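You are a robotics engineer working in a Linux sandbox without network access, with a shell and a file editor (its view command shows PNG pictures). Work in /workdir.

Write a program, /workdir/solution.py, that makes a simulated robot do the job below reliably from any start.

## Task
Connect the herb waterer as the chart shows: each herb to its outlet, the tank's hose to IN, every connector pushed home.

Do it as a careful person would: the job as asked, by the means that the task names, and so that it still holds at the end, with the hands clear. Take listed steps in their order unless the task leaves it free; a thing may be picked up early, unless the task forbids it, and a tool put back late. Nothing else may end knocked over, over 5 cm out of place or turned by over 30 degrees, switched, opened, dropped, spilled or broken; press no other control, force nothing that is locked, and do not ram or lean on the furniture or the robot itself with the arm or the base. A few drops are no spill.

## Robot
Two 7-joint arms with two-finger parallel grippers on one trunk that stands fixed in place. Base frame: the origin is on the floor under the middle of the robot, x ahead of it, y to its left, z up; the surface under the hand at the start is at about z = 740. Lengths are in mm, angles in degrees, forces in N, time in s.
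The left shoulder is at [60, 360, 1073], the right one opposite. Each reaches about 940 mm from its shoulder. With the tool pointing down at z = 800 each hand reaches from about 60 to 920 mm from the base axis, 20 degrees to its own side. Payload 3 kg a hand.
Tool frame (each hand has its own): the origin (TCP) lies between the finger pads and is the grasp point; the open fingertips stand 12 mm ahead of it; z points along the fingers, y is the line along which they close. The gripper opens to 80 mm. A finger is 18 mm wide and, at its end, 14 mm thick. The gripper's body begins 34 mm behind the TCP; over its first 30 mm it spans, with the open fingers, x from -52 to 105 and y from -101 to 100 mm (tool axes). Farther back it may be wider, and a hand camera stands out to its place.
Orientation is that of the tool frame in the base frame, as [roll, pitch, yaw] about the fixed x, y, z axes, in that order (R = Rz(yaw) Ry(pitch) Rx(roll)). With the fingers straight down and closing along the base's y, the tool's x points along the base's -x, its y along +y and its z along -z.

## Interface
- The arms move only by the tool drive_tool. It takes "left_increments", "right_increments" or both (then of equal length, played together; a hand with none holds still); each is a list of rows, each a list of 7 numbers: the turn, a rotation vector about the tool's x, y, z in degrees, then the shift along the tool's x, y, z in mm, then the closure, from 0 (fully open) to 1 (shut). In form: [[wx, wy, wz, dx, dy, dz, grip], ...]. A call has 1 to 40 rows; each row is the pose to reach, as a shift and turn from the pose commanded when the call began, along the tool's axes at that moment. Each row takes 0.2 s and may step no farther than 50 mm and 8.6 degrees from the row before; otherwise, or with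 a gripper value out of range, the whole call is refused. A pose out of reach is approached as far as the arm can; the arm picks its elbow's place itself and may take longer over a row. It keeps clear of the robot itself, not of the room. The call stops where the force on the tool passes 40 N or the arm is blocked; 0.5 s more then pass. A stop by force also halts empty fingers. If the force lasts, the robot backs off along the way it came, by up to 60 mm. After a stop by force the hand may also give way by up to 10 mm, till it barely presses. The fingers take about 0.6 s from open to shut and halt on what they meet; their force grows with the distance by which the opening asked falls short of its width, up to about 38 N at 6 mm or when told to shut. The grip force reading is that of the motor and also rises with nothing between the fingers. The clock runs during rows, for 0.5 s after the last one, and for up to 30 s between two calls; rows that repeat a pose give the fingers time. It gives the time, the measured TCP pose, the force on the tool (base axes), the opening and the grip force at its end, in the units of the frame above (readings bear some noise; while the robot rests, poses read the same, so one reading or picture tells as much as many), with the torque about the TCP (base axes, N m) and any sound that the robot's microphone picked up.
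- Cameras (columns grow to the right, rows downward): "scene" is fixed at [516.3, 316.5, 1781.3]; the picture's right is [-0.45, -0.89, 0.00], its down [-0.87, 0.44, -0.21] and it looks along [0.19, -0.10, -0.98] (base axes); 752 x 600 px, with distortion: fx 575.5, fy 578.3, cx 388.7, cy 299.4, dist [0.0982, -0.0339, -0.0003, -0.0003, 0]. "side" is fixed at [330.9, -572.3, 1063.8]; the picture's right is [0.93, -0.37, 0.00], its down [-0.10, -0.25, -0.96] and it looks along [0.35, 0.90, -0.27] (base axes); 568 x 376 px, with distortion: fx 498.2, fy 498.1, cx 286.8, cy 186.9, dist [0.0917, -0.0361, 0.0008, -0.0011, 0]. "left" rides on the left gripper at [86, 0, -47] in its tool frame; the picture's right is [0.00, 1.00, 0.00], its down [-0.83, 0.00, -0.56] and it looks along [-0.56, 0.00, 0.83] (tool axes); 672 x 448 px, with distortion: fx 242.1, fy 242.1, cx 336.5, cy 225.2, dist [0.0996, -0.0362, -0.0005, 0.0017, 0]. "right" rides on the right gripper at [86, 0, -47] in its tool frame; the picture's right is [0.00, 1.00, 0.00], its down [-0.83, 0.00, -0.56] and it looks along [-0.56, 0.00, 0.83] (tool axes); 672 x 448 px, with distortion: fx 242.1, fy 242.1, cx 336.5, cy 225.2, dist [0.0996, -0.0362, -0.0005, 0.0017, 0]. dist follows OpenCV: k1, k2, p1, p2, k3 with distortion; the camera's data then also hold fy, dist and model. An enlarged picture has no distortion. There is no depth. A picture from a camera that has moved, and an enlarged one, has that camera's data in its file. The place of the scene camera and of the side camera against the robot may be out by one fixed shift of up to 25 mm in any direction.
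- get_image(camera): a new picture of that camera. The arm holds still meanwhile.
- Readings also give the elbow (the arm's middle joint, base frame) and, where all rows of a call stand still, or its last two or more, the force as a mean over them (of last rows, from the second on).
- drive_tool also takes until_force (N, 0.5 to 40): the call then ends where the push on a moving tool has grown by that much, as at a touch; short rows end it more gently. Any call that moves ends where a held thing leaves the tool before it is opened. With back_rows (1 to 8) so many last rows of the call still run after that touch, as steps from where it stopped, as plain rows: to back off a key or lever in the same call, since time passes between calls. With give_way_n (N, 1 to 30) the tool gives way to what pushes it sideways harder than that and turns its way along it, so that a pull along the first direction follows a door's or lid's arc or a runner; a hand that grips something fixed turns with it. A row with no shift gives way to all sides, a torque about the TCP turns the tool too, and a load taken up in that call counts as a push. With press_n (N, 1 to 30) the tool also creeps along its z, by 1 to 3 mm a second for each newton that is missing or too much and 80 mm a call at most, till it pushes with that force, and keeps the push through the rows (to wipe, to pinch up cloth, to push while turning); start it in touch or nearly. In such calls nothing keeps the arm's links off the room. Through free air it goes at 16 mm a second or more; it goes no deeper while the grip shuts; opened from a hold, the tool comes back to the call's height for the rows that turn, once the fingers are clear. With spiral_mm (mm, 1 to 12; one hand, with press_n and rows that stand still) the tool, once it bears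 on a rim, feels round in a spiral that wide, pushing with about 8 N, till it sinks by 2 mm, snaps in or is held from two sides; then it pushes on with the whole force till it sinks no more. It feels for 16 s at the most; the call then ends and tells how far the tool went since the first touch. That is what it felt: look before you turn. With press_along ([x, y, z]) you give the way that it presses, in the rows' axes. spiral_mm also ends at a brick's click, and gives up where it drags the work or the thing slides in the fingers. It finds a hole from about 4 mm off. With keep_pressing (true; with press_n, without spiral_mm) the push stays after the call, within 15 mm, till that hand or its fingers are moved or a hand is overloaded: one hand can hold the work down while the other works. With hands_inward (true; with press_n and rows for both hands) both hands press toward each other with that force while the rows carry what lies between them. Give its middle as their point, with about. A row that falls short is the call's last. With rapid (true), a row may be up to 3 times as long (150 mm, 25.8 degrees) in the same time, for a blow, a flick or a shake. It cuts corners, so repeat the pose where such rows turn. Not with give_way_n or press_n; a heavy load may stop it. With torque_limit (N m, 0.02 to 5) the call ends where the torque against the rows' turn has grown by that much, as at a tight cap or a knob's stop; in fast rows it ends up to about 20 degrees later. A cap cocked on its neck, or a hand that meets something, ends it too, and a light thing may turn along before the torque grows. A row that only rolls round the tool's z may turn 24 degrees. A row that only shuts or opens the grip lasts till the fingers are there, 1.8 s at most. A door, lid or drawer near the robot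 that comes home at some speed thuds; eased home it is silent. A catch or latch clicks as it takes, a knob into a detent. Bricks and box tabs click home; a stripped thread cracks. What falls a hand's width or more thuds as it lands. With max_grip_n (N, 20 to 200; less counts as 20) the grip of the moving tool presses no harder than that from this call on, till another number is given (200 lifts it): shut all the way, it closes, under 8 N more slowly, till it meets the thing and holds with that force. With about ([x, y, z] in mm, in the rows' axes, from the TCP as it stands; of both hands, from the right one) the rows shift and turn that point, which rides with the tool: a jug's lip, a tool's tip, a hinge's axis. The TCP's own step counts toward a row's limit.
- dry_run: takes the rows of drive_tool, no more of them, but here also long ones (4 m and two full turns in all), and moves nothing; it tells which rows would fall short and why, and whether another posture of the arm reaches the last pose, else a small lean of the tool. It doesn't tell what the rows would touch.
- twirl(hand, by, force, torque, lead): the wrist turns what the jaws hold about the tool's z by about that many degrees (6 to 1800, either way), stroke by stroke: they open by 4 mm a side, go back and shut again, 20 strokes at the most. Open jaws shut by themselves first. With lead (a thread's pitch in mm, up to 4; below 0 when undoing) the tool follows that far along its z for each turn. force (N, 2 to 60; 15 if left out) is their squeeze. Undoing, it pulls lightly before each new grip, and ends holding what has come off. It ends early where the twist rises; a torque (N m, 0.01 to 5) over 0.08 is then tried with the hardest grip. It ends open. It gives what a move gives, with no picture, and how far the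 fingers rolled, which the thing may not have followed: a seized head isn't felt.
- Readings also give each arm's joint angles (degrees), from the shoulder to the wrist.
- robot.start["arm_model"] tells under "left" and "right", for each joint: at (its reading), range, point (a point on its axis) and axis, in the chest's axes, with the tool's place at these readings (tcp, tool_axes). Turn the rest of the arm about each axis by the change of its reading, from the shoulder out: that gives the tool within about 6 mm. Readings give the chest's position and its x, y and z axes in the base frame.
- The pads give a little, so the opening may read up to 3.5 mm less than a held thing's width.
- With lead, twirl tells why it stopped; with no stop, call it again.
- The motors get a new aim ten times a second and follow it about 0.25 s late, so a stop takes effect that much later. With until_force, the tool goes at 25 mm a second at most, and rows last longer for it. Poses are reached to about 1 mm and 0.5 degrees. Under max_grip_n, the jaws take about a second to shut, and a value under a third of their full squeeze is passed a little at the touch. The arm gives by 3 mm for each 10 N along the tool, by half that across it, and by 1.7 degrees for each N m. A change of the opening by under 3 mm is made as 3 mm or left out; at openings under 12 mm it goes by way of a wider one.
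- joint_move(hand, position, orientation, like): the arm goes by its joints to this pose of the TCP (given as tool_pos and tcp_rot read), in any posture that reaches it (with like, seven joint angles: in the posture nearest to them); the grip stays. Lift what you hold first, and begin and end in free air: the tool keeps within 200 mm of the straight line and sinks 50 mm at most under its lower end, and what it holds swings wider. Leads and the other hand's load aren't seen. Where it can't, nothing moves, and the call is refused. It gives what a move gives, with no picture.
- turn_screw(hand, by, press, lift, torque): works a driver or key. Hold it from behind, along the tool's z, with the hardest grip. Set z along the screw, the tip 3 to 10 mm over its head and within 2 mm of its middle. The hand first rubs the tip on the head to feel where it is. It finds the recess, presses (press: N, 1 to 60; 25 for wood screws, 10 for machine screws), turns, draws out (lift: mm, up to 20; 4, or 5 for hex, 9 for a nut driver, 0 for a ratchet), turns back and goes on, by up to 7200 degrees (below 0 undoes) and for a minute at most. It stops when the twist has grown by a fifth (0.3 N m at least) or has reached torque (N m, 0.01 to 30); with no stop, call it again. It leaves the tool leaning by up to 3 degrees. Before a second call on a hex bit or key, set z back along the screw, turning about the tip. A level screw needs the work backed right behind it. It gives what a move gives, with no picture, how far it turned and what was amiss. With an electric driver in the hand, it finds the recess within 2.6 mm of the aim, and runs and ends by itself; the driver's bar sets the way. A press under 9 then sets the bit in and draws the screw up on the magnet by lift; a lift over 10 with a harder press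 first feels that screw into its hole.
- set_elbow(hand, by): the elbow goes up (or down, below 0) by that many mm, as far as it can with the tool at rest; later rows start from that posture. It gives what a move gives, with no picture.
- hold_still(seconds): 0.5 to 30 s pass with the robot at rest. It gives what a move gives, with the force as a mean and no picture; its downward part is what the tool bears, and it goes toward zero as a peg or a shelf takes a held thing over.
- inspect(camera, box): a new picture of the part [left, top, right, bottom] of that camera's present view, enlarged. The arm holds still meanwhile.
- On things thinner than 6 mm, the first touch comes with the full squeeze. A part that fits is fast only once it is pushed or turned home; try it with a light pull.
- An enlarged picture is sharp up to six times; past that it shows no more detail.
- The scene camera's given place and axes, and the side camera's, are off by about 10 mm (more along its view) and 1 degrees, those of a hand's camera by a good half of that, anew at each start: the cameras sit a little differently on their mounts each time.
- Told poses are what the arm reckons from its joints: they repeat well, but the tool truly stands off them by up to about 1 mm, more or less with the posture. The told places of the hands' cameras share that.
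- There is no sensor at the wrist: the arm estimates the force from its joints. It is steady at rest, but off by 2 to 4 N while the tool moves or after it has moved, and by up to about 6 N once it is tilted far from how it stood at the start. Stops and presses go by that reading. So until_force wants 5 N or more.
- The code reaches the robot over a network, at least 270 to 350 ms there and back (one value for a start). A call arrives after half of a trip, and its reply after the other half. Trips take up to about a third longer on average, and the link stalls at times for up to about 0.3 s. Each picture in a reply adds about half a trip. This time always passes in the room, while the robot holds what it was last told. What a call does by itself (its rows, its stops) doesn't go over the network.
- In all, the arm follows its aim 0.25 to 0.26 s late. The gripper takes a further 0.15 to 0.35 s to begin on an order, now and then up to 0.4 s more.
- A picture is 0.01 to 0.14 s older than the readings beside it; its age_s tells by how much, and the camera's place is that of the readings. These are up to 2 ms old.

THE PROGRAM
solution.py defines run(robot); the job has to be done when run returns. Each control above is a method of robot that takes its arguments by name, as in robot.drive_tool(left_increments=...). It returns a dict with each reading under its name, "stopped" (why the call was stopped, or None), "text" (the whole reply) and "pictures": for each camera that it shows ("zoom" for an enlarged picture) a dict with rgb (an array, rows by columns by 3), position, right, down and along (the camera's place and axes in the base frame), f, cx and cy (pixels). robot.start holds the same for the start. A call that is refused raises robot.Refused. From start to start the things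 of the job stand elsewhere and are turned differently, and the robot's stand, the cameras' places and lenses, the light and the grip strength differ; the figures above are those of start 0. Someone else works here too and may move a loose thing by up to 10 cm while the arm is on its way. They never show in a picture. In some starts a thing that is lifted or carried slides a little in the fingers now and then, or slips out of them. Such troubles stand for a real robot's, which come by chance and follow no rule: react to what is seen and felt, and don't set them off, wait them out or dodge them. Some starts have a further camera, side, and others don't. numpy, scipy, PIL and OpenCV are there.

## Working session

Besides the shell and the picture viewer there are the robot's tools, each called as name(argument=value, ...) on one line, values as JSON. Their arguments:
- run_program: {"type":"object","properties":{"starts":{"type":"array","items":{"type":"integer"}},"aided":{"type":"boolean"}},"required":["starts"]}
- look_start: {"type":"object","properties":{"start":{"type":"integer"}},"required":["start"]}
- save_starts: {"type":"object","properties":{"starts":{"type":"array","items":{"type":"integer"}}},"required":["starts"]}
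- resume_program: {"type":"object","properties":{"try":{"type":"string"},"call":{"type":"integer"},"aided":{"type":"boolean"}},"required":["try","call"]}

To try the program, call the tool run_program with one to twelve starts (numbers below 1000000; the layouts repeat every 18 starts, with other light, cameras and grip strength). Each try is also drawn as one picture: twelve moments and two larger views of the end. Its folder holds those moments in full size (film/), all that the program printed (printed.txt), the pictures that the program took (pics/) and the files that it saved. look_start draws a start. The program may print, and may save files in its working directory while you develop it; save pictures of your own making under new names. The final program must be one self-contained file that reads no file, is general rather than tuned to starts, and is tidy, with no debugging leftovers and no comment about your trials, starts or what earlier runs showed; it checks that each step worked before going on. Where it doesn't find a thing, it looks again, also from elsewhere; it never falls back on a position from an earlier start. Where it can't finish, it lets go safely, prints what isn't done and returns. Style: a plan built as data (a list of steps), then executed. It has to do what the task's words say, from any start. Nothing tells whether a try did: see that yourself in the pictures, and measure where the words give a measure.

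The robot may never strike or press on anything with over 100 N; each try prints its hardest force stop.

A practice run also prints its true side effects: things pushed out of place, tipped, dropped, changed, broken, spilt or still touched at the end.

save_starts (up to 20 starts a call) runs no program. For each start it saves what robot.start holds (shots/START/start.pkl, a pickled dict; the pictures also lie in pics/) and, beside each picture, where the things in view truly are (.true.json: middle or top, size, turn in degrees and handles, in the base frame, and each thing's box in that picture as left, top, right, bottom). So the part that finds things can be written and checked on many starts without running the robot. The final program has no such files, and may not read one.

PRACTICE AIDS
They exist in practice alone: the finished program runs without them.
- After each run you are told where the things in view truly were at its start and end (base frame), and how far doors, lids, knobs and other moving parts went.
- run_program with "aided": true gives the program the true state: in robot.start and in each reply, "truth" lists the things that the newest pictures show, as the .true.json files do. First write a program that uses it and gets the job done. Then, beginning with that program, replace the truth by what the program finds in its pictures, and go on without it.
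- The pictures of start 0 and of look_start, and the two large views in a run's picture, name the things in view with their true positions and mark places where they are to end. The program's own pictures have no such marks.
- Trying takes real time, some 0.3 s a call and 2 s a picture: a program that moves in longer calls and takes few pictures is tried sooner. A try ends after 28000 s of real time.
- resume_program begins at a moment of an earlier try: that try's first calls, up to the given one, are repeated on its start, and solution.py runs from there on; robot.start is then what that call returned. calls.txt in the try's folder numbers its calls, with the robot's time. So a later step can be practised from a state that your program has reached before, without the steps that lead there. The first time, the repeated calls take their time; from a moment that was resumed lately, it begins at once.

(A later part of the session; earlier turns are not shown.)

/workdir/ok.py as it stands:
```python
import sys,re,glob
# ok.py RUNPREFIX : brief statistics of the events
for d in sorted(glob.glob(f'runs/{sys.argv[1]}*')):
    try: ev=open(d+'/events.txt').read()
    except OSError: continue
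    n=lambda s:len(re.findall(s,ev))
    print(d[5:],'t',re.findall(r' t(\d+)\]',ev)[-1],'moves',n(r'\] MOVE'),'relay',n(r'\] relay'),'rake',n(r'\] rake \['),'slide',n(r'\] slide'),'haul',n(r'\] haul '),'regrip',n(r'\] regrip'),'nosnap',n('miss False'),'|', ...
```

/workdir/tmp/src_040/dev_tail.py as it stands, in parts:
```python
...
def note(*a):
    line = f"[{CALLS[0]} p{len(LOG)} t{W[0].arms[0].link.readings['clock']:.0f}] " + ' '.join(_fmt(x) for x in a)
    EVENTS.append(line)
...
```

run_program(starts=[235,236,237,239,238,240], aided=true)

```text
start 235: the program ran to its end; ended at 1009 s after 519 calls; force stops 1, the hardest at 40 N; side effects: none; picture: runs/044_start235/film.png
truly, at the start (base frame, mm): black tube middle [446.0, 61.0, 743.0]; green connector middle [464.0, 357.0, 748.0], turned 152.0 degrees; green connector middle [428.0, -235.0, 748.0], turned 168.0 degrees; black tube middle [470.0, 293.0, 744.0]; green connector middle [479.0, 589.0, 748.0], turned 160.0 degrees; green connector middle [418.0, 2.0, 748.0], turned -106.0 degrees; black tube middle [503.0, 90.0, 744.0]; green connector middle [499.0, 386.0, 748.0], turned 171.0 degrees; green connector middle [504.0, -206.0, 748.0], turned 165.0 degrees; black tube middle [498.0, 150.0, 743.0]; green connector middle [545.0, 442.0, 748.0], turned 161.0 degrees; green connector middle [474.0, -144.0, 748.0], turned 168.0 degrees; black tube middle [579.0, 90.0, 743.0]; green connector middle [599.0, 386.0, 748.0], turned 164.0 degrees; green connector middle [560.0, -206.0, 748.0], turned 172.0 degrees; blue hose middle [609.0, -146.0, 745.0]
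truly, at the end (base frame, mm): black tube middle [555.0, 160.0, 763.0]; green connector middle [668.0, 286.0, 780.0], turned 62.0 degrees; green connector middle [668.0, 199.0, 780.0], turned -170.0 degrees; black tube middle [556.0, 177.0, 761.0]; green connector middle [668.0, 386.0, 780.0], turned 59.0 degrees; green connector middle [668.0, 47.0, 780.0], turned -140.0 degrees; black tube middle [546.0, 296.0, 759.0]; green connector middle [668.0, 486.0, 780.0], turned 5.0 degrees; green connector middle [668.0, 124.0, 780.0], turned -100.0 degrees; black tube middle [540.0, 60.0, 759.0]; green connector middle [668.0, 86.0, 780.0], turned 9.0 degrees; green connector middle [668.0, -85.0, 780.0], turned 158.0 degrees; black tube middle [538.0, -12.0, 754.0]; green connector middle [668.0, 162.0, 780.0], turned 28.0 degrees; green connector middle [668.0, -186.0, 780.0], turned 140.0 degrees; blue hose middle [585.0, -158.0, 753.0]
All connectors are home.

start 236: the program ran to its end; ended at 1211 s after 604 calls; force stops 1, the hardest at 40 N; side effects: none; picture: runs/044_start236/film.png
truly, at the start (base frame, mm): black tube middle [428.0, 185.0, 743.0]; green connector middle [424.0, 482.0, 748.0], turned 169.0 degrees; green connector middle [433.0, -112.0, 748.0], turned 176.0 degrees; black tube middle [477.0, 204.0, 743.0]; green connector middle [477.0, 501.0, 748.0], turned 168.0 degrees; green connector middle [476.0, -92.0, 748.0], turned 175.0 degrees; black tube middle [526.0, 146.0, 743.0]; green connector middle [513.0, 442.0, 748.0], turned 158.0 degrees; green connector middle [540.0, -151.0, 748.0], turned 160.0 degrees; black tube middle [558.0, 305.0, 743.0]; green connector middle [572.0, 602.0, 748.0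], turned 151.0 degrees; green connector middle [546.0, 9.0, 748.0], turned 172.0 degrees; black tube middle [593.0, 166.0, 743.0]; green connector middle [637.0, 456.0, 748.0], turned 133.0 degrees; green connector middle [593.0, -130.0, 748.0], turned 171.0 degrees; blue hose middle [612.0, -94.0, 745.0]
truly, at the end (base frame, mm): black tube middle [535.0, 96.0, 762.0]; green connector middle [668.0, 136.0, 780.0], turned 89.0 degrees; green connector middle [668.0, -35.0, 780.0], turned 90.0 degrees; black tube middle [555.0, 216.0, 761.0]; green connector middle [668.0, 346.0, 780.0], turned -11.0 degrees; green connector middle [668.0, 250.0, 780.0], turned -138.0 degrees; black tube middle [584.0, 249.0, 771.0]; green connector middle [668.0, 446.0, 780.0], turned 90.0 degrees; green connector middle [668.0, 98.0, 780.0], turned 168.0 degrees; black tube middle [548.0, 342.0, 756.0]; green connector middle [668.0, 546.0, 780.0], turned -20.0 degrees; green connector middle [668.0, 174.0, 780.0], turned -123.0 degrees; black tube middle [537.0, 41.0, 757.0]; green connector middle [668.0, 212.0, 780.0], turned 26.0 degrees; green connector middle [667.0, -135.0, 780.0], turned -162.0 degrees; blue hose middle [587.0, -108.0, 752.0]
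pot 5 to outlet 2 (from the left): the left hand does not reach [422. 482. 801.]
All connectors are home.

start 237: the program ran to its end; ended at 1199 s after 589 calls; force stops 3, the hardest at 44 N; side effects: none; picture: runs/044_start237/film.png
truly, at the start (base frame, mm): black tube middle [436.0, 13.0, 743.0]; green connector middle [437.0, 310.0, 748.0], turned 168.0 degrees; green connector middle [434.0, -283.0, 748.0], turned 175.0 degrees; black tube middle [466.0, 93.0, 743.0]; green connector middle [444.0, 389.0, 748.0], turned 172.0 degrees; green connector middle [488.0, -203.0, 748.0], turned 180.0 degrees; black tube middle [525.0, -70.0, 743.0]; green connector middle [502.0, 226.0, 748.0], turned 145.0 degrees; green connector middle [554.0, -366.0, 748.0], turned 166.0 degrees; black tube middle [533.0, 90.0, 743.0]; green connector middle [505.0, 385.0, 748.0], turned 164.0 degrees; green connector middle [554.0, -207.0, 748.0], turned 179.0 degrees; black tube middle [614.0, 82.0, 743.0]; green connector middle [626.0, 378.0, 748.0], turned 158.0 degrees; green connector middle [601.0, -215.0, 748.0], turned 103.0 degrees; blue hose middle [601.0, -236.0, 746.0]
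truly, at the end (base frame, mm): black tube middle [515.0, 144.0, 758.0]; green connector middle [668.0, 185.0, 780.0], turned 14.0 degrees; green connector middle [667.0, 99.0, 780.0], turned 110.0 degrees; black tube middle [518.0, -90.0, 758.0]; green connector middle [667.0, -15.0, 780.0], turned 6.0 degrees; green connector middle [667.0, -188.0, 780.0], turned 170.0 degrees; black tube middle [536.0, -112.0, 756.0]; green connector middle [667.0, 60.0, 780.0], turned -58.0 degrees; green connector middle [667.0, -287.0, 779.0], turned -171.0 degrees; black tube middle [535.0, 117.0, 757.0]; green connector middle [668.0, 285.0, 780.0], turned 18.0 degrees; green connector middle [667.0, -53.0, 780.0], turned 124.0 degrees; black tube middle [541.0, 204.0, 755.0]; green connector middle [668.0, 385.0, 780.0], turned 9.0 degrees; green connector middle [667.0, 23.0, 780.0], turned -177.0 degrees; blue hose middle [578.0, -249.0, 753.0]
All connectors are home.

start 239: the program ran to its end; ended at 1231 s after 625 calls; force stops 1, the hardest at 40 N; side effects: none; picture: runs/044_start239/film.png
truly, at the start (base frame, mm): black tube middle [453.0, 43.0, 743.0]; green connector middle [442.0, 340.0, 748.0], turned 172.0 degrees; green connector middle [463.0, -253.0, 748.0], turned 179.0 degrees; black tube middle [475.0, 126.0, 743.0]; green connector middle [457.0, 421.0, 748.0], turned 162.0 degrees; green connector middle [540.0, -160.0, 748.0], turned -68.0 degrees; black tube middle [514.0, 49.0, 743.0]; green connector middle [503.0, 346.0, 748.0], turned 155.0 degrees; green connector middle [525.0, -247.0, 748.0], turned 175.0 degrees; black tube middle [595.0, 134.0, 743.0]; green connector middle [616.0, 427.0, 748.0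], turned 0.0 degrees; green connector middle [602.0, -159.0, 748.0], turned -173.0 degrees; black tube middle [609.0, 200.0, 745.0]; green connector middle [605.0, 497.0, 748.0], turned -1.0 degrees; green connector middle [602.0, -96.0, 748.0], turned 177.0 degrees; blue hose middle [633.0, -189.0, 745.0]
truly, at the end (base frame, mm): black tube middle [537.0, 2.0, 759.0]; green connector middle [668.0, 37.0, 780.0], turned -24.0 degrees; green connector middle [668.0, -135.0, 780.0], turned 118.0 degrees; black tube middle [546.0, 176.0, 759.0]; green connector middle [668.0, 335.0, 780.0], turned -31.0 degrees; green connector middle [668.0, -1.0, 780.0], turned -16.0 degrees; black tube middle [543.0, 244.0, 758.0]; green connector middle [668.0, 435.0, 780.0], turned -15.0 degrees; green connector middle [668.0, 75.0, 779.0], turned -93.0 degrees; black tube middle [575.0, -32.0, 765.0]; green connector middle [668.0, 114.0, 780.0], turned -117.0 degrees; green connector middle [667.0, -235.0, 780.0], turned 153.0 degrees; black tube middle [553.0, 194.0, 757.0]; green connector middle [668.0, 235.0, 780.0], turned 90.0 degrees; green connector middle [668.0, 150.0, 780.0], turned -87.0 degrees; blue hose middle [593.0, -204.0, 752.0]
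pot 2 to outlet 5 (from the left): the right hand's opening of 0.0 mm shows a bad grip
All connectors are home.

start 238: the program ran to its end; ended at 1092 s after 549 calls; force stops 3, the hardest at 40 N; side effects: none; picture: runs/044_start238/film.png
truly, at the start (base frame, mm): black tube middle [427.0, 126.0, 743.0]; green connector middle [425.0, 423.0, 748.0], turned 169.0 degrees; green connector middle [430.0, -171.0, 748.0], turned 176.0 degrees; black tube middle [472.0, 74.0, 743.0]; green connector middle [468.0, 371.0, 748.0], turned 168.0 degrees; green connector middle [476.0, -223.0, 748.0], turned 176.0 degrees; black tube middle [542.0, 78.0, 744.0]; green connector middle [639.0, 352.0, 748.0], turned -118.0 degrees; green connector middle [522.0, -215.0, 748.0], turned 169.0 degrees; black tube middle [516.0, 159.0, 744.0]; green connector middle [500.0, 454.0, 748.0], turned 173.0 degrees; green connector middle [539.0, -136.0, 748.0], turned 42.0 degrees; black tube middle [576.0, 99.0, 743.0]; green connector middle [586.0, 395.0, 748.0], turned 173.0 degrees; green connector middle [565.0, -198.0, 748.0], turned 166.0 degrees; blue hose middle [627.0, -140.0, 745.0]
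truly, at the end (base frame, mm): black tube middle [529.0, 38.0, 757.0]; green connector middle [668.0, 87.0, 780.0], turned -75.0 degrees; green connector middle [668.0, -85.0, 780.0], turned 145.0 degrees; black tube middle [516.0, 258.0, 757.0]; green connector middle [668.0, 300.0, 780.0], turned 38.0 degrees; green connector middle [668.0, 200.0, 780.0], turned 147.0 degrees; black tube middle [564.0, 217.0, 759.0]; green connector middle [668.0, 400.0, 780.0], turned -11.0 degrees; green connector middle [668.0, 49.0, 780.0], turned -90.0 degrees; black tube middle [553.0, 288.0, 757.0]; green connector middle [668.0, 499.0, 780.0], turned -42.0 degrees; green connector middle [668.0, 125.0, 780.0], turned -91.0 degrees; black tube middle [580.0, 36.0, 765.0]; green connector middle [668.0, 163.0, 780.0], turned 50.0 degrees; green connector middle [668.0, -185.0, 780.0], turned -107.0 degrees; blue hose middle [586.0, -154.0, 752.0]
pot 1 to outlet 3 (from the left): the left hand's opening of 3.6 mm shows a bad grip
All connectors are home.

start 240: the program ran to its end; ended at 1267 s after 639 calls; force stops 2, the hardest at 40 N; side effects: none; picture: runs/044_start240/film.png
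truly, at the start (base frame, mm): black tube middle [425.0, 253.0, 743.0]; green connector middle [427.0, 550.0, 748.0], turned 168.0 degrees; green connector middle [423.0, -44.0, 748.0], turned 175.0 degrees; black tube middle [507.0, 299.0, 744.0]; green connector middle [503.0, 595.0, 748.0], turned 138.0 degrees; green connector middle [475.0, 10.0, 748.0], turned -112.0 degrees; black tube middle [491.0, 202.0, 743.0]; green connector middle [463.0, 495.0, 748.0], turned 164.0 degrees; green connector middle [526.0, -90.0, 748.0], turned 170.0 degrees; black tube middle [555.0, 298.0, 743.0]; green connector middle [567.0, 594.0, 748.0], turned 156.0 degrees; green connector middle [543.0, 1.0, 748.0], turned 170.0 degrees; black tube middle [602.0, 189.0, 743.0]; green connector middle [628.0, 485.0, 748.0], turned 163.0 degrees; green connector middle [576.0, -106.0, 748.0], turned 171.0 degrees; blue hose middle [619.0, -35.0, 745.0]
truly, at the end (base frame, mm): black tube middle [534.0, 150.0, 759.0]; green connector middle [668.0, 189.0, 780.0], turned -75.0 degrees; green connector middle [668.0, 15.0, 780.0], turned 172.0 degrees; black tube middle [540.0, 332.0, 757.0]; green connector middle [668.0, 494.0, 780.0], turned -8.0 degrees; green connector middle [668.0, 150.0, 780.0], turned 149.0 degrees; black tube middle [516.0, 351.0, 758.0]; green connector middle [668.0, 393.0, 780.0], turned -14.0 degrees; green connector middle [667.0, 302.0, 780.0], turned -12.0 degrees; black tube middle [544.0, 395.0, 757.0]; green connector middle [668.0, 593.0, 780.0], turned 30.0 degrees; green connector middle [668.0, 227.0, 780.0], turned -101.0 degrees; black tube middle [539.0, 88.0, 754.0]; green connector middle [667.0, 264.0, 780.0], turned -41.0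 degrees; green connector middle [668.0, -86.0, 780.0], turned 136.0 degrees; blue hose middle [582.0, -50.0, 753.0]
All connectors are home.
```

```bash
cd /workdir; python ok.py 044; for r in 239 238 236; do echo == $r; grep -B5 -A2 PRINT runs/044_start$r/events.txt | cut -c1-170 | head -9; done; for r in 235 236 237 238 239 240; do grep "passed its limit" runs/044_start$r/trace.txt | cut -c1-130; done
```

```text
044_start235 t 1005 moves 16 relay 2 rake 3 slide 0 haul 0 regrip 0 nosnap 0 | ['All connectors are home.']
044_start236 t 1207 moves 19 relay 4 rake 4 slide 0 haul 0 regrip 1 nosnap 0 | ['the left hand does not reach [422. 482. 801.]', 'All connectors are home.']
044_start237 t 1195 moves 16 relay 2 rake 3 slide 0 haul 0 regrip 4 nosnap 1 | ['All connectors are home.']
044_start238 t 1088 moves 16 relay 1 rake 3 slide 0 haul 0 regrip 1 nosnap 0 | ["the left hand's opening of 3.6 mm shows a bad", 'All connectors are home.']
044_start239 t 1227 moves 20 relay 5 rake 4 slide 0 haul 0 regrip 6 nosnap 3 | ["the right hand's opening of 0.0 mm shows a ba", 'All connectors are home.']
044_start240 t 1264 moves 21 relay 7 rake 3 slide 0 haul 0 regrip 0 nosnap 0 | ['All connectors are home.']
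== 239
[329 p123 t646] miss True [ 4.3  0.2 -0.1]
[333 p124 t652] gap 0.01 [0.6 0.3 0. ]
[339 p129 t657] MOVE pot 2 to outlet 5 7 [ 172.1 -240.1    7.5] 277 90 [90, 90, 90] 5 279.00
[339 p129 t657] relay 7 right 15.70 9.00 0.00 True [189.  -75.2  14.4] [ 205.  -220.     7.5] 276.74
[346 p129 t677] gripped right [188.2 -75.   18. ] [99.6 11.8  0.2] F[ 0.8 -1.5  6.8] o0.0
[346 p129 t677] PRINT pot 2 to outlet 5 (from the left): the right hand's opening of 0.0 mm shows a bad grip
[355 p134 t688] MOVE pot 2 to outlet 5 7 [ 171.7 -240.5    7.5] 278 90 [90, 90, 90] 5 279.00
[355 p134 t688] relay 7 right 20.50 4.00 180.00 False [ 172.2 -236.6   20.3] [ 145.  -240.     7.5] 277.90
--
== 238
[450 p173 t914] miss True [ 0.9  0.  -0.4]
[454 p174 t920] gap -0.23 [0.3 0.2 0. ]
[460 p179 t925] MOVE pot 1 to outlet 3 5 [ 151.5 -143.3    7.5] 292 90 [90] 1 282.00
[465 p181 t936] close [ 152.5 -143.8    9.4] 294.18 -0.11 0.67
[469 p181 t943] gripped left [ 154.5 -138.1   23.7] [-65.6  28.2   0.4] F[ 0.2 -1.4  0.3] o3.6
[469 p181 t943] PRINT pot 1 to outlet 3 (from the left): the left hand's opening of 3.6 mm shows a bad grip
[478 p186 t952] MOVE pot 1 to outlet 3 5 [ 144.9 -156.2    7.7] 296 90 [90] 1 282.00
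[483 p188 t962] close [ 145.  -158.2    9.1] 296.45 3.77 0.88
--
== 236
[87 p41 t165] push 33.00 [] [ 3.8  0.4 -0.8] -0.20 [-3.2  1.6  1.6] [0.  0.4 0. ]
[95 p46 t171] moved [0, 1, 2] [10.   6.5  3.   2.6  2.6  2.5]
[95 p46 t171] ORDER 187 [((4, 10), 88), ((8,), 63), ((1, 7), 124), ((0, 5), 155), ((6, 9), 253), ((2, 3), 205)]
[95 p46 t171] MOVE pot 5 to outlet 2 10 [  87.7 -317.8    7.5] 271 90 [90, 90, 90, 90, 90] 11 282.00
[95 p46 t171] relay None left 20.50 3.00 0.00 False [257.9 290.9  20.1] [155.  320.    7.5] 90.77
[100 p47 t189] PRINT pot 5 to outlet 2 (from the left): the left hand does not reach [422. 482. 801.]
[108 p52 t195] ORDER 187 [((4, 10), 88), ((8,), 63), ((1, 7), 124), ((0, 5), 155), ((6, 9), 253), ((2, 3), 205)]
[108 p52 t195] MOVE pot 5 to outlet 2 10 [  87.7 -317.9    7.5] 271 90 [90, 90, 90, 90, 90] 11 282.00
--
60 t99.6 shift<push<shove<push_box_back<look_round left [666.8, 385.4, 786.0] [-180.0, 32.8, -180.0] F[-3.5, 1.3, 1.7] o0.0 J[-22.
61 t103.5 shift<push<shove<push_box_back<look_round left [661.3, 442.3, 788.9] [179.7, 32.8, -179.2] F[-2.4, 3.5, -0.6] o0.0 J[-38
145 t292.8 shift<push<plug<advance<connect left [667.9, 22.6, 793.0] [179.8, 24.8, 179.6] F[-1.1, 1.0, 1.1] o14.0 J[68.1, 54.3, -3
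176 t354.8 shift<push<plug<advance<connect right [656.2, -286.4, 788.2] [180.0, 27.7, 180.0] F[0.4, 0.0, -1.0] o14.2 J[20.0, 37.1,
195 t393.3 shift<push<shove<push_box_back<line_up right [662.5, -183.1, 785.4] [-179.6, 32.4, 179.5] F[-5.4, 1.1, 2.6] o0.0 J[43.9
61 t103.6 shift<push<shove<push_box_back<look_round left [662.1, 491.3, 784.1] [-179.8, 33.5, -178.4] F[-2.4, 0.1, -1.4] o10.0 J[-
73 t131.9 shift<push<shove<push_box_back<look_round left [666.9, 404.8, 781.7] [-179.6, 32.1, -179.6] F[-0.1, -0.2, 0.0] o0.0 J[-2
469 t942.6 play<set_opening<take<plug<advance left [526.6, 4.9, 763.7] [179.6, 28.2, 114.2] F[0.2, -1.4, 0.3] o3.6 J[5.4, 43.1, 33
190 t369.8 shift<push<plug<advance<connect right [667.3, -50.2, 793.6] [-180.0, 27.7, -179.7] F[-2.2, -1.1, -0.3] o13.9 J[68.8, 54
60 t94.9 shift<push<shove<push_box_back<look_round left [653.9, 186.4, 784.6] [-179.7, 32.9, -178.2] F[-2.0, -1.7, -0.5] o9.9 J[47
73 t128.8 shift<push<shove<push_box_back<look_round left [661.9, 492.6, 785.2] [-179.8, 32.9, 179.7] F[-2.6, -3.1, -1.8] o0.0 J[-4
```

```bash
cd /workdir && cat build.sh; cat > final.sh <<'EOF'
#!/bin/sh
cat src/p*.py | grep -v '^ *note(' > final.py
python -c "import ast;ast.parse(open('final.py').read())"
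grep -n "note(" final.py
awk 'length > 120 {print FILENAME":"FNR": "length}' final.py
wc -l final.py
EOF
sh final.sh >/dev/null; grep -v '^ *note(' src/p*.py | awk -F: '{l=$0; sub(/^[^:]*:/,"",l); if (length(l)>120) print $1": "l}'; cat src/p3_chart.py
```

```text
cd /workdir; cat src/p*.py src/dev_tail.py > solution.py; python -c "import ast;ast.parse(open('solution.py').read())"; python -m pyflakes solution.py 2>/dev/null
src/p2_row.py:                     sightings.append((hand, view, list(indices), unit(np.array(places) - mounted.position) @ mounted.axes.T))
src/p3_chart.py:     likeness = np.array([np.max([words @ read_label(label_views, socket, left) for left in runs[max(k - 1, 0):k + 1]], axis=0)
src/p5_survey.py:         bluish = (tint(cv2.blur(self.rgb, (3, 3)), "blue") > -0.17) & (out < 130) & (along < row.measure(row.sockets[-1])[1])
src/p5_survey.py:         return int(self.cords[np.clip(lines, 0, len(self.cords) - 1), np.clip(columns, 0, self.cords.shape[1] - 1)].sum())
src/p5_trace.py:         return np.round(np.column_stack([points[states, :2] / size, ways[states] / angle])).astype(np.int64) @ [1 << 32, 1 << 16, 1]
src/p5_trace.py:             tubes.append(Tube((ends[a], ends[b]), without.min(initial=totals.min() + NO_PATH) - totals.min(), paths[a, b]))
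src/p6_skills.py:                         (130, 0, 170, 0, -20, 0), (140, 0, 150, 0, 0, 0), (130, -120 * arm.side, 130, 35 * arm.side, 10, 0),
src/p6_skills.py:                     arm.swing(Pose(row.point(out + max(row.front_at(along), 0), along, height), row.yaw + yaw, tilt, roll))
src/p6_skills.py:             self.boxes = [box.tolist() for box in np.split(np.arange(SOCKET_COUNT), np.flatnonzero(np.diff(is_pot)) + 1)]
src/p6_skills.py:         if not grip.on_tube and survey.cords_at(finger_prints(pose, 0.0, 4.0) * [1, 1, 0] + (self.row.table + 14) * UP) > 10:
src/p6_skills.py:         for before, point, after, turn in ((*points, turn) for points in zip(path, path[2:], path[4:]) for turn in (0, 180)):
src/p6_skills.py:         others = sum((survey.silhouette(other) for other in survey.connectors if other is not old), np.uint8(0) * survey.cords)
src/p6_skills.py:         for out, along, turn in product(range(115, 216, 10), range(-450, 451, 10), [0] if grip.on_tube else [0, -25, 25]):
src/p6_skills.py:             takers = [arm for arm in self.arms if socket is None or arm.posture_for(again.pose(self.home_of(socket, old.colour)))]
src/p6_skills.py:             if arms and self.hand_is_clear(start, 2.0) and all(gap_to(each, prints) > 0.5 for each in survey.connectors):
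src/p6_skills.py:             start = Pose(connector.position + aside / 5 * beside, row.yaw).at_height(row.table + 2 * HALF_WIDTH + FINGER_AHEAD)
src/p6_skills.py:             anchor = row.sockets[-1] if connector.colour == "blue" or not tube else tube.other_end(connector).point(TAIL)
src/p6_skills.py:             pulls = ahead > 0 and tube not in self.loose_tubes(survey) and np.linalg.norm(body[0] - anchor) > TUBE_LENGTH - 50
src/p6_skills.py:                 drawback = (abs(row.measure(end.position)[0] - 165) / 8 + survey.cords_at(finger_prints(end, 8.0, 24.0)) / 5
src/p6_skills.py:                             + 20 * sum(gap_to(other, finger_prints(start, 0.0, FINGER_THICKNESS)) == 0 for other in others)
src/p6_skills.py:             if all(self.hand_is_clear(a.toward(b, part), 8.0) for a, b in zip(way, way[1:]) for part in np.arange(0, 0.9, 0.1)):
src/p6_skills.py:         """Pushes along an axis toward a pose and beyond, with this force at most, and tells whether a snap was heard."""
src/p6_skills.py:             hanging = replace(home, position=home.point(FRONT - gap + 0.5) - FRONT * heading(home.yaw, droop), pitch=droop)
src/p6_skills.py:                 arm.glide(replace(arm.pose, position=self.row.point(max(out, CARRY_OUT - 20), along, height)), speed=80.0)
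src/p6_skills.py:         return self.move_aside(connector, self.workable(self.tube_grips(connector, beyond), survey), survey, socket, least)
src/p6_skills.py:         beside_boxes = not self.hand_is_clear(Grip(connector, HIGH).pose(), 7.0) and abs(connector.axis @ self.row.left) > 0.6
src/p6_skills.py:         near = sorted((each for each in survey.connectors if gap_to(each, body) < 30), key=lambda each: gap_to(each, body))
src/p6_skills.py:         if any(self.move_aside(each, self.any_grips(each, survey), survey, socket if each is connector else None) for each in near):
src/p6_skills.py:                 if out < CARRY_OUT and abs(along) < 430 and ends_as and abs(ends_as.yaw - arc[-1].yaw) < 1 and self.hand_is_clear(arc[-1]):
src/p7_plan.py:         earlier = [step for step in self.plan if step not in steps and (step.is_plugged(self.worker) or not step.is_given_up)]
src/p7_plan.py:     if connector.colour == "green" and (worker.clear_edge(survey, connector) or worker.pull_out(connector, socket, survey)):


# ------------------------------------------------------------------- chart

def tint(rgb, colour):
    """How green or blue each pixel is: above 0 on a thing of that colour."""
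    red, green, blue = np.moveaxis(rgb.astype(np.float32), -1, 0)
    if colour == "green":
        return (green - np.maximum(red, 0.85 * blue)) / (green + 40) - 0.06
    return (blue - np.maximum(red, 0.9 * green)) / (blue + 40) - 0.2


def words_in(strip, focus):
    """The words in a strip that holds one line of print, left to right, each as its middle column and
    its shape. The slice `focus` tells columns where print is sure to be."""
    grey = cv2.GaussianBlur(strip[..., 1].astype(np.float32), (0, 0), 0.8)
    ink = np.abs(grey - np.median(grey[:, focus]))
    level = 0.5 * np.percentile(ink[len(ink) // 4:-len(ink) // 4, focus], 97)
    _, parts, boxes, _ = cv2.connectedComponentsWithStats((ink > level).astype(np.uint8))
    letters = [part for part, (_, top, _, height, _) in enumerate(boxes)
               if top > 0 and top + height < len(ink) and height > 0.2 * len(ink)]
    if not letters:
        raise Trouble("a line of print is not legible")
    inked = np.isin(parts, letters)
    columns = np.flatnonzero(inked.any(axis=0))
    words = []
    for word in np.split(columns, np.flatnonzero(np.diff(columns) > 0.36 * np.median(boxes[letters, 3])) + 1):
        lines = np.flatnonzero(inked[:, word].any(axis=1))
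        shape = np.minimum(ink, 2 * level)[lines[0]:lines[-1] + 1, word[0]:word[-1] + 1]
        shape = cv2.GaussianBlur(cv2.resize(shape, (72, 24), interpolation=cv2.INTER_AREA), (0, 0), 1.3).ravel()
        words.append((word.mean(), unit(shape - shape.mean())))
    return words


def word_near(strip, column):
    words = words_in(strip, slice(max(column - 40, 0), column + 40))
    return min(words, key=lambda word: abs(word[0] - column))[1]


def read_label(views, socket, left):
    """The shape of the word over a socket whose box's front runs this way."""
    grid = plane_grid(socket + 50 * left + 38 * UP, -left, -UP, 100, 29, 0.4)
    view = max(views, key=lambda view: view.shows(grid[::8, ::8]).mean())
    return word_near(view.resample(grid), grid.shape[1] // 2)


def chart_symbols(rgb):
    """The ends of the chart's tube symbols, two green blocks joined by a black line, top to bottom."""
    _, _, boxes, middles = cv2.connectedComponentsWithStats((tint(rgb, "green") > 0.1).astype(np.uint8))
    blocks = [(middle, width) for (_, _, width, height, area), middle in zip(boxes[1:], middles[1:])
              if area > max(20, 0.7 * width * height)]
    value = rgb.max(axis=2)
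    pairs = []
    for left, width in blocks:
        for right, _ in blocks:
            if 3 * width < right[0] - left[0] < 7 * width and abs(right[1] - left[1]) < 0.3 * width:
                across = np.linspace(left, right, 9)[2:-2, None] + np.outer(np.linspace(-0.4, 0.4, 15), [0, width])
                profile = sample(value, across)
                if np.all(profile.min(axis=1) < 0.7 * profile.max(axis=1)):
                    pairs.append([left, right])
    return np.array(sorted(pairs, key=lambda pair: pair[0][1]))


def chart_words(view):
    """The shapes of the words that the chart joins: (herb, outlet) for each tube, and the hose's inlet."""
    rgb = cv2.rotate(view.rgb, cv2.ROTATE_180)
    symbols = chart_symbols(rgb)
    if 2 * len(symbols) + 1 != SOCKET_COUNT:
        raise Trouble("the chart is not in plain sight")
    pitch, left, right = 72, 340, 512
    ideal = np.array([[(column, pitch * (line + 1.5)) for column in (left, right)] for line in range(len(symbols))])
    warp, _ = cv2.findHomography(symbols.reshape(-1, 2), ideal.reshape(-1, 2))
    sheet = cv2.warpPerspective(rgb, warp, (right + 320, pitch * (len(symbols) + 3)), borderMode=cv2.BORDER_REPLICATE)
    blue = (tint(sheet[:, right - 12:right + 12], "blue") > 0).mean(axis=1) > 0.7
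    if not blue.any():
        raise Trouble("the chart's line for the hose is not in plain sight")

    def strip(middle):
        return sheet[max(int(middle) - pitch // 2, 0):int(middle) + pitch // 2]

    tubes = [(word_near(strip(middle)[:, :left - 30], left - 190),
              words_in(strip(middle)[:, right + 30:], slice(20, 180))[-1][1]) for middle in ideal[:, 0, 1]]
    return tubes, word_near(strip(np.median(np.flatnonzero(blue)))[:, right + 30:], 50)


def read_chart(chart_view, label_views, row):
    """The sockets that the chart joins: (pot, outlet) for each tube, and the hose's inlet."""
    tubes, inlet = chart_words(chart_view)
    words = np.array([word for pair in tubes for word in pair] + [inlet])
    runs = unit(-np.diff(row.sockets, axis=0) * [1, 1, 0])
    likeness = np.array([np.max([words @ read_label(label_views, socket, left) for left in runs[max(k - 1, 0):k + 1]], axis=0)
                         for k, socket in enumerate(row.sockets)]).T
    _, sockets = linear_sum_assignment(likeness, maximize=True)
    if np.sum((sockets != likeness.argmax(axis=1)) | (likeness.max(axis=1) < 0.55)) > 1:
        raise Trouble("the chart's words do not match the labels")
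    return [tuple(pair) for pair in sockets[:-1].reshape(-1, 2).tolist()], int(sockets[-1])
```

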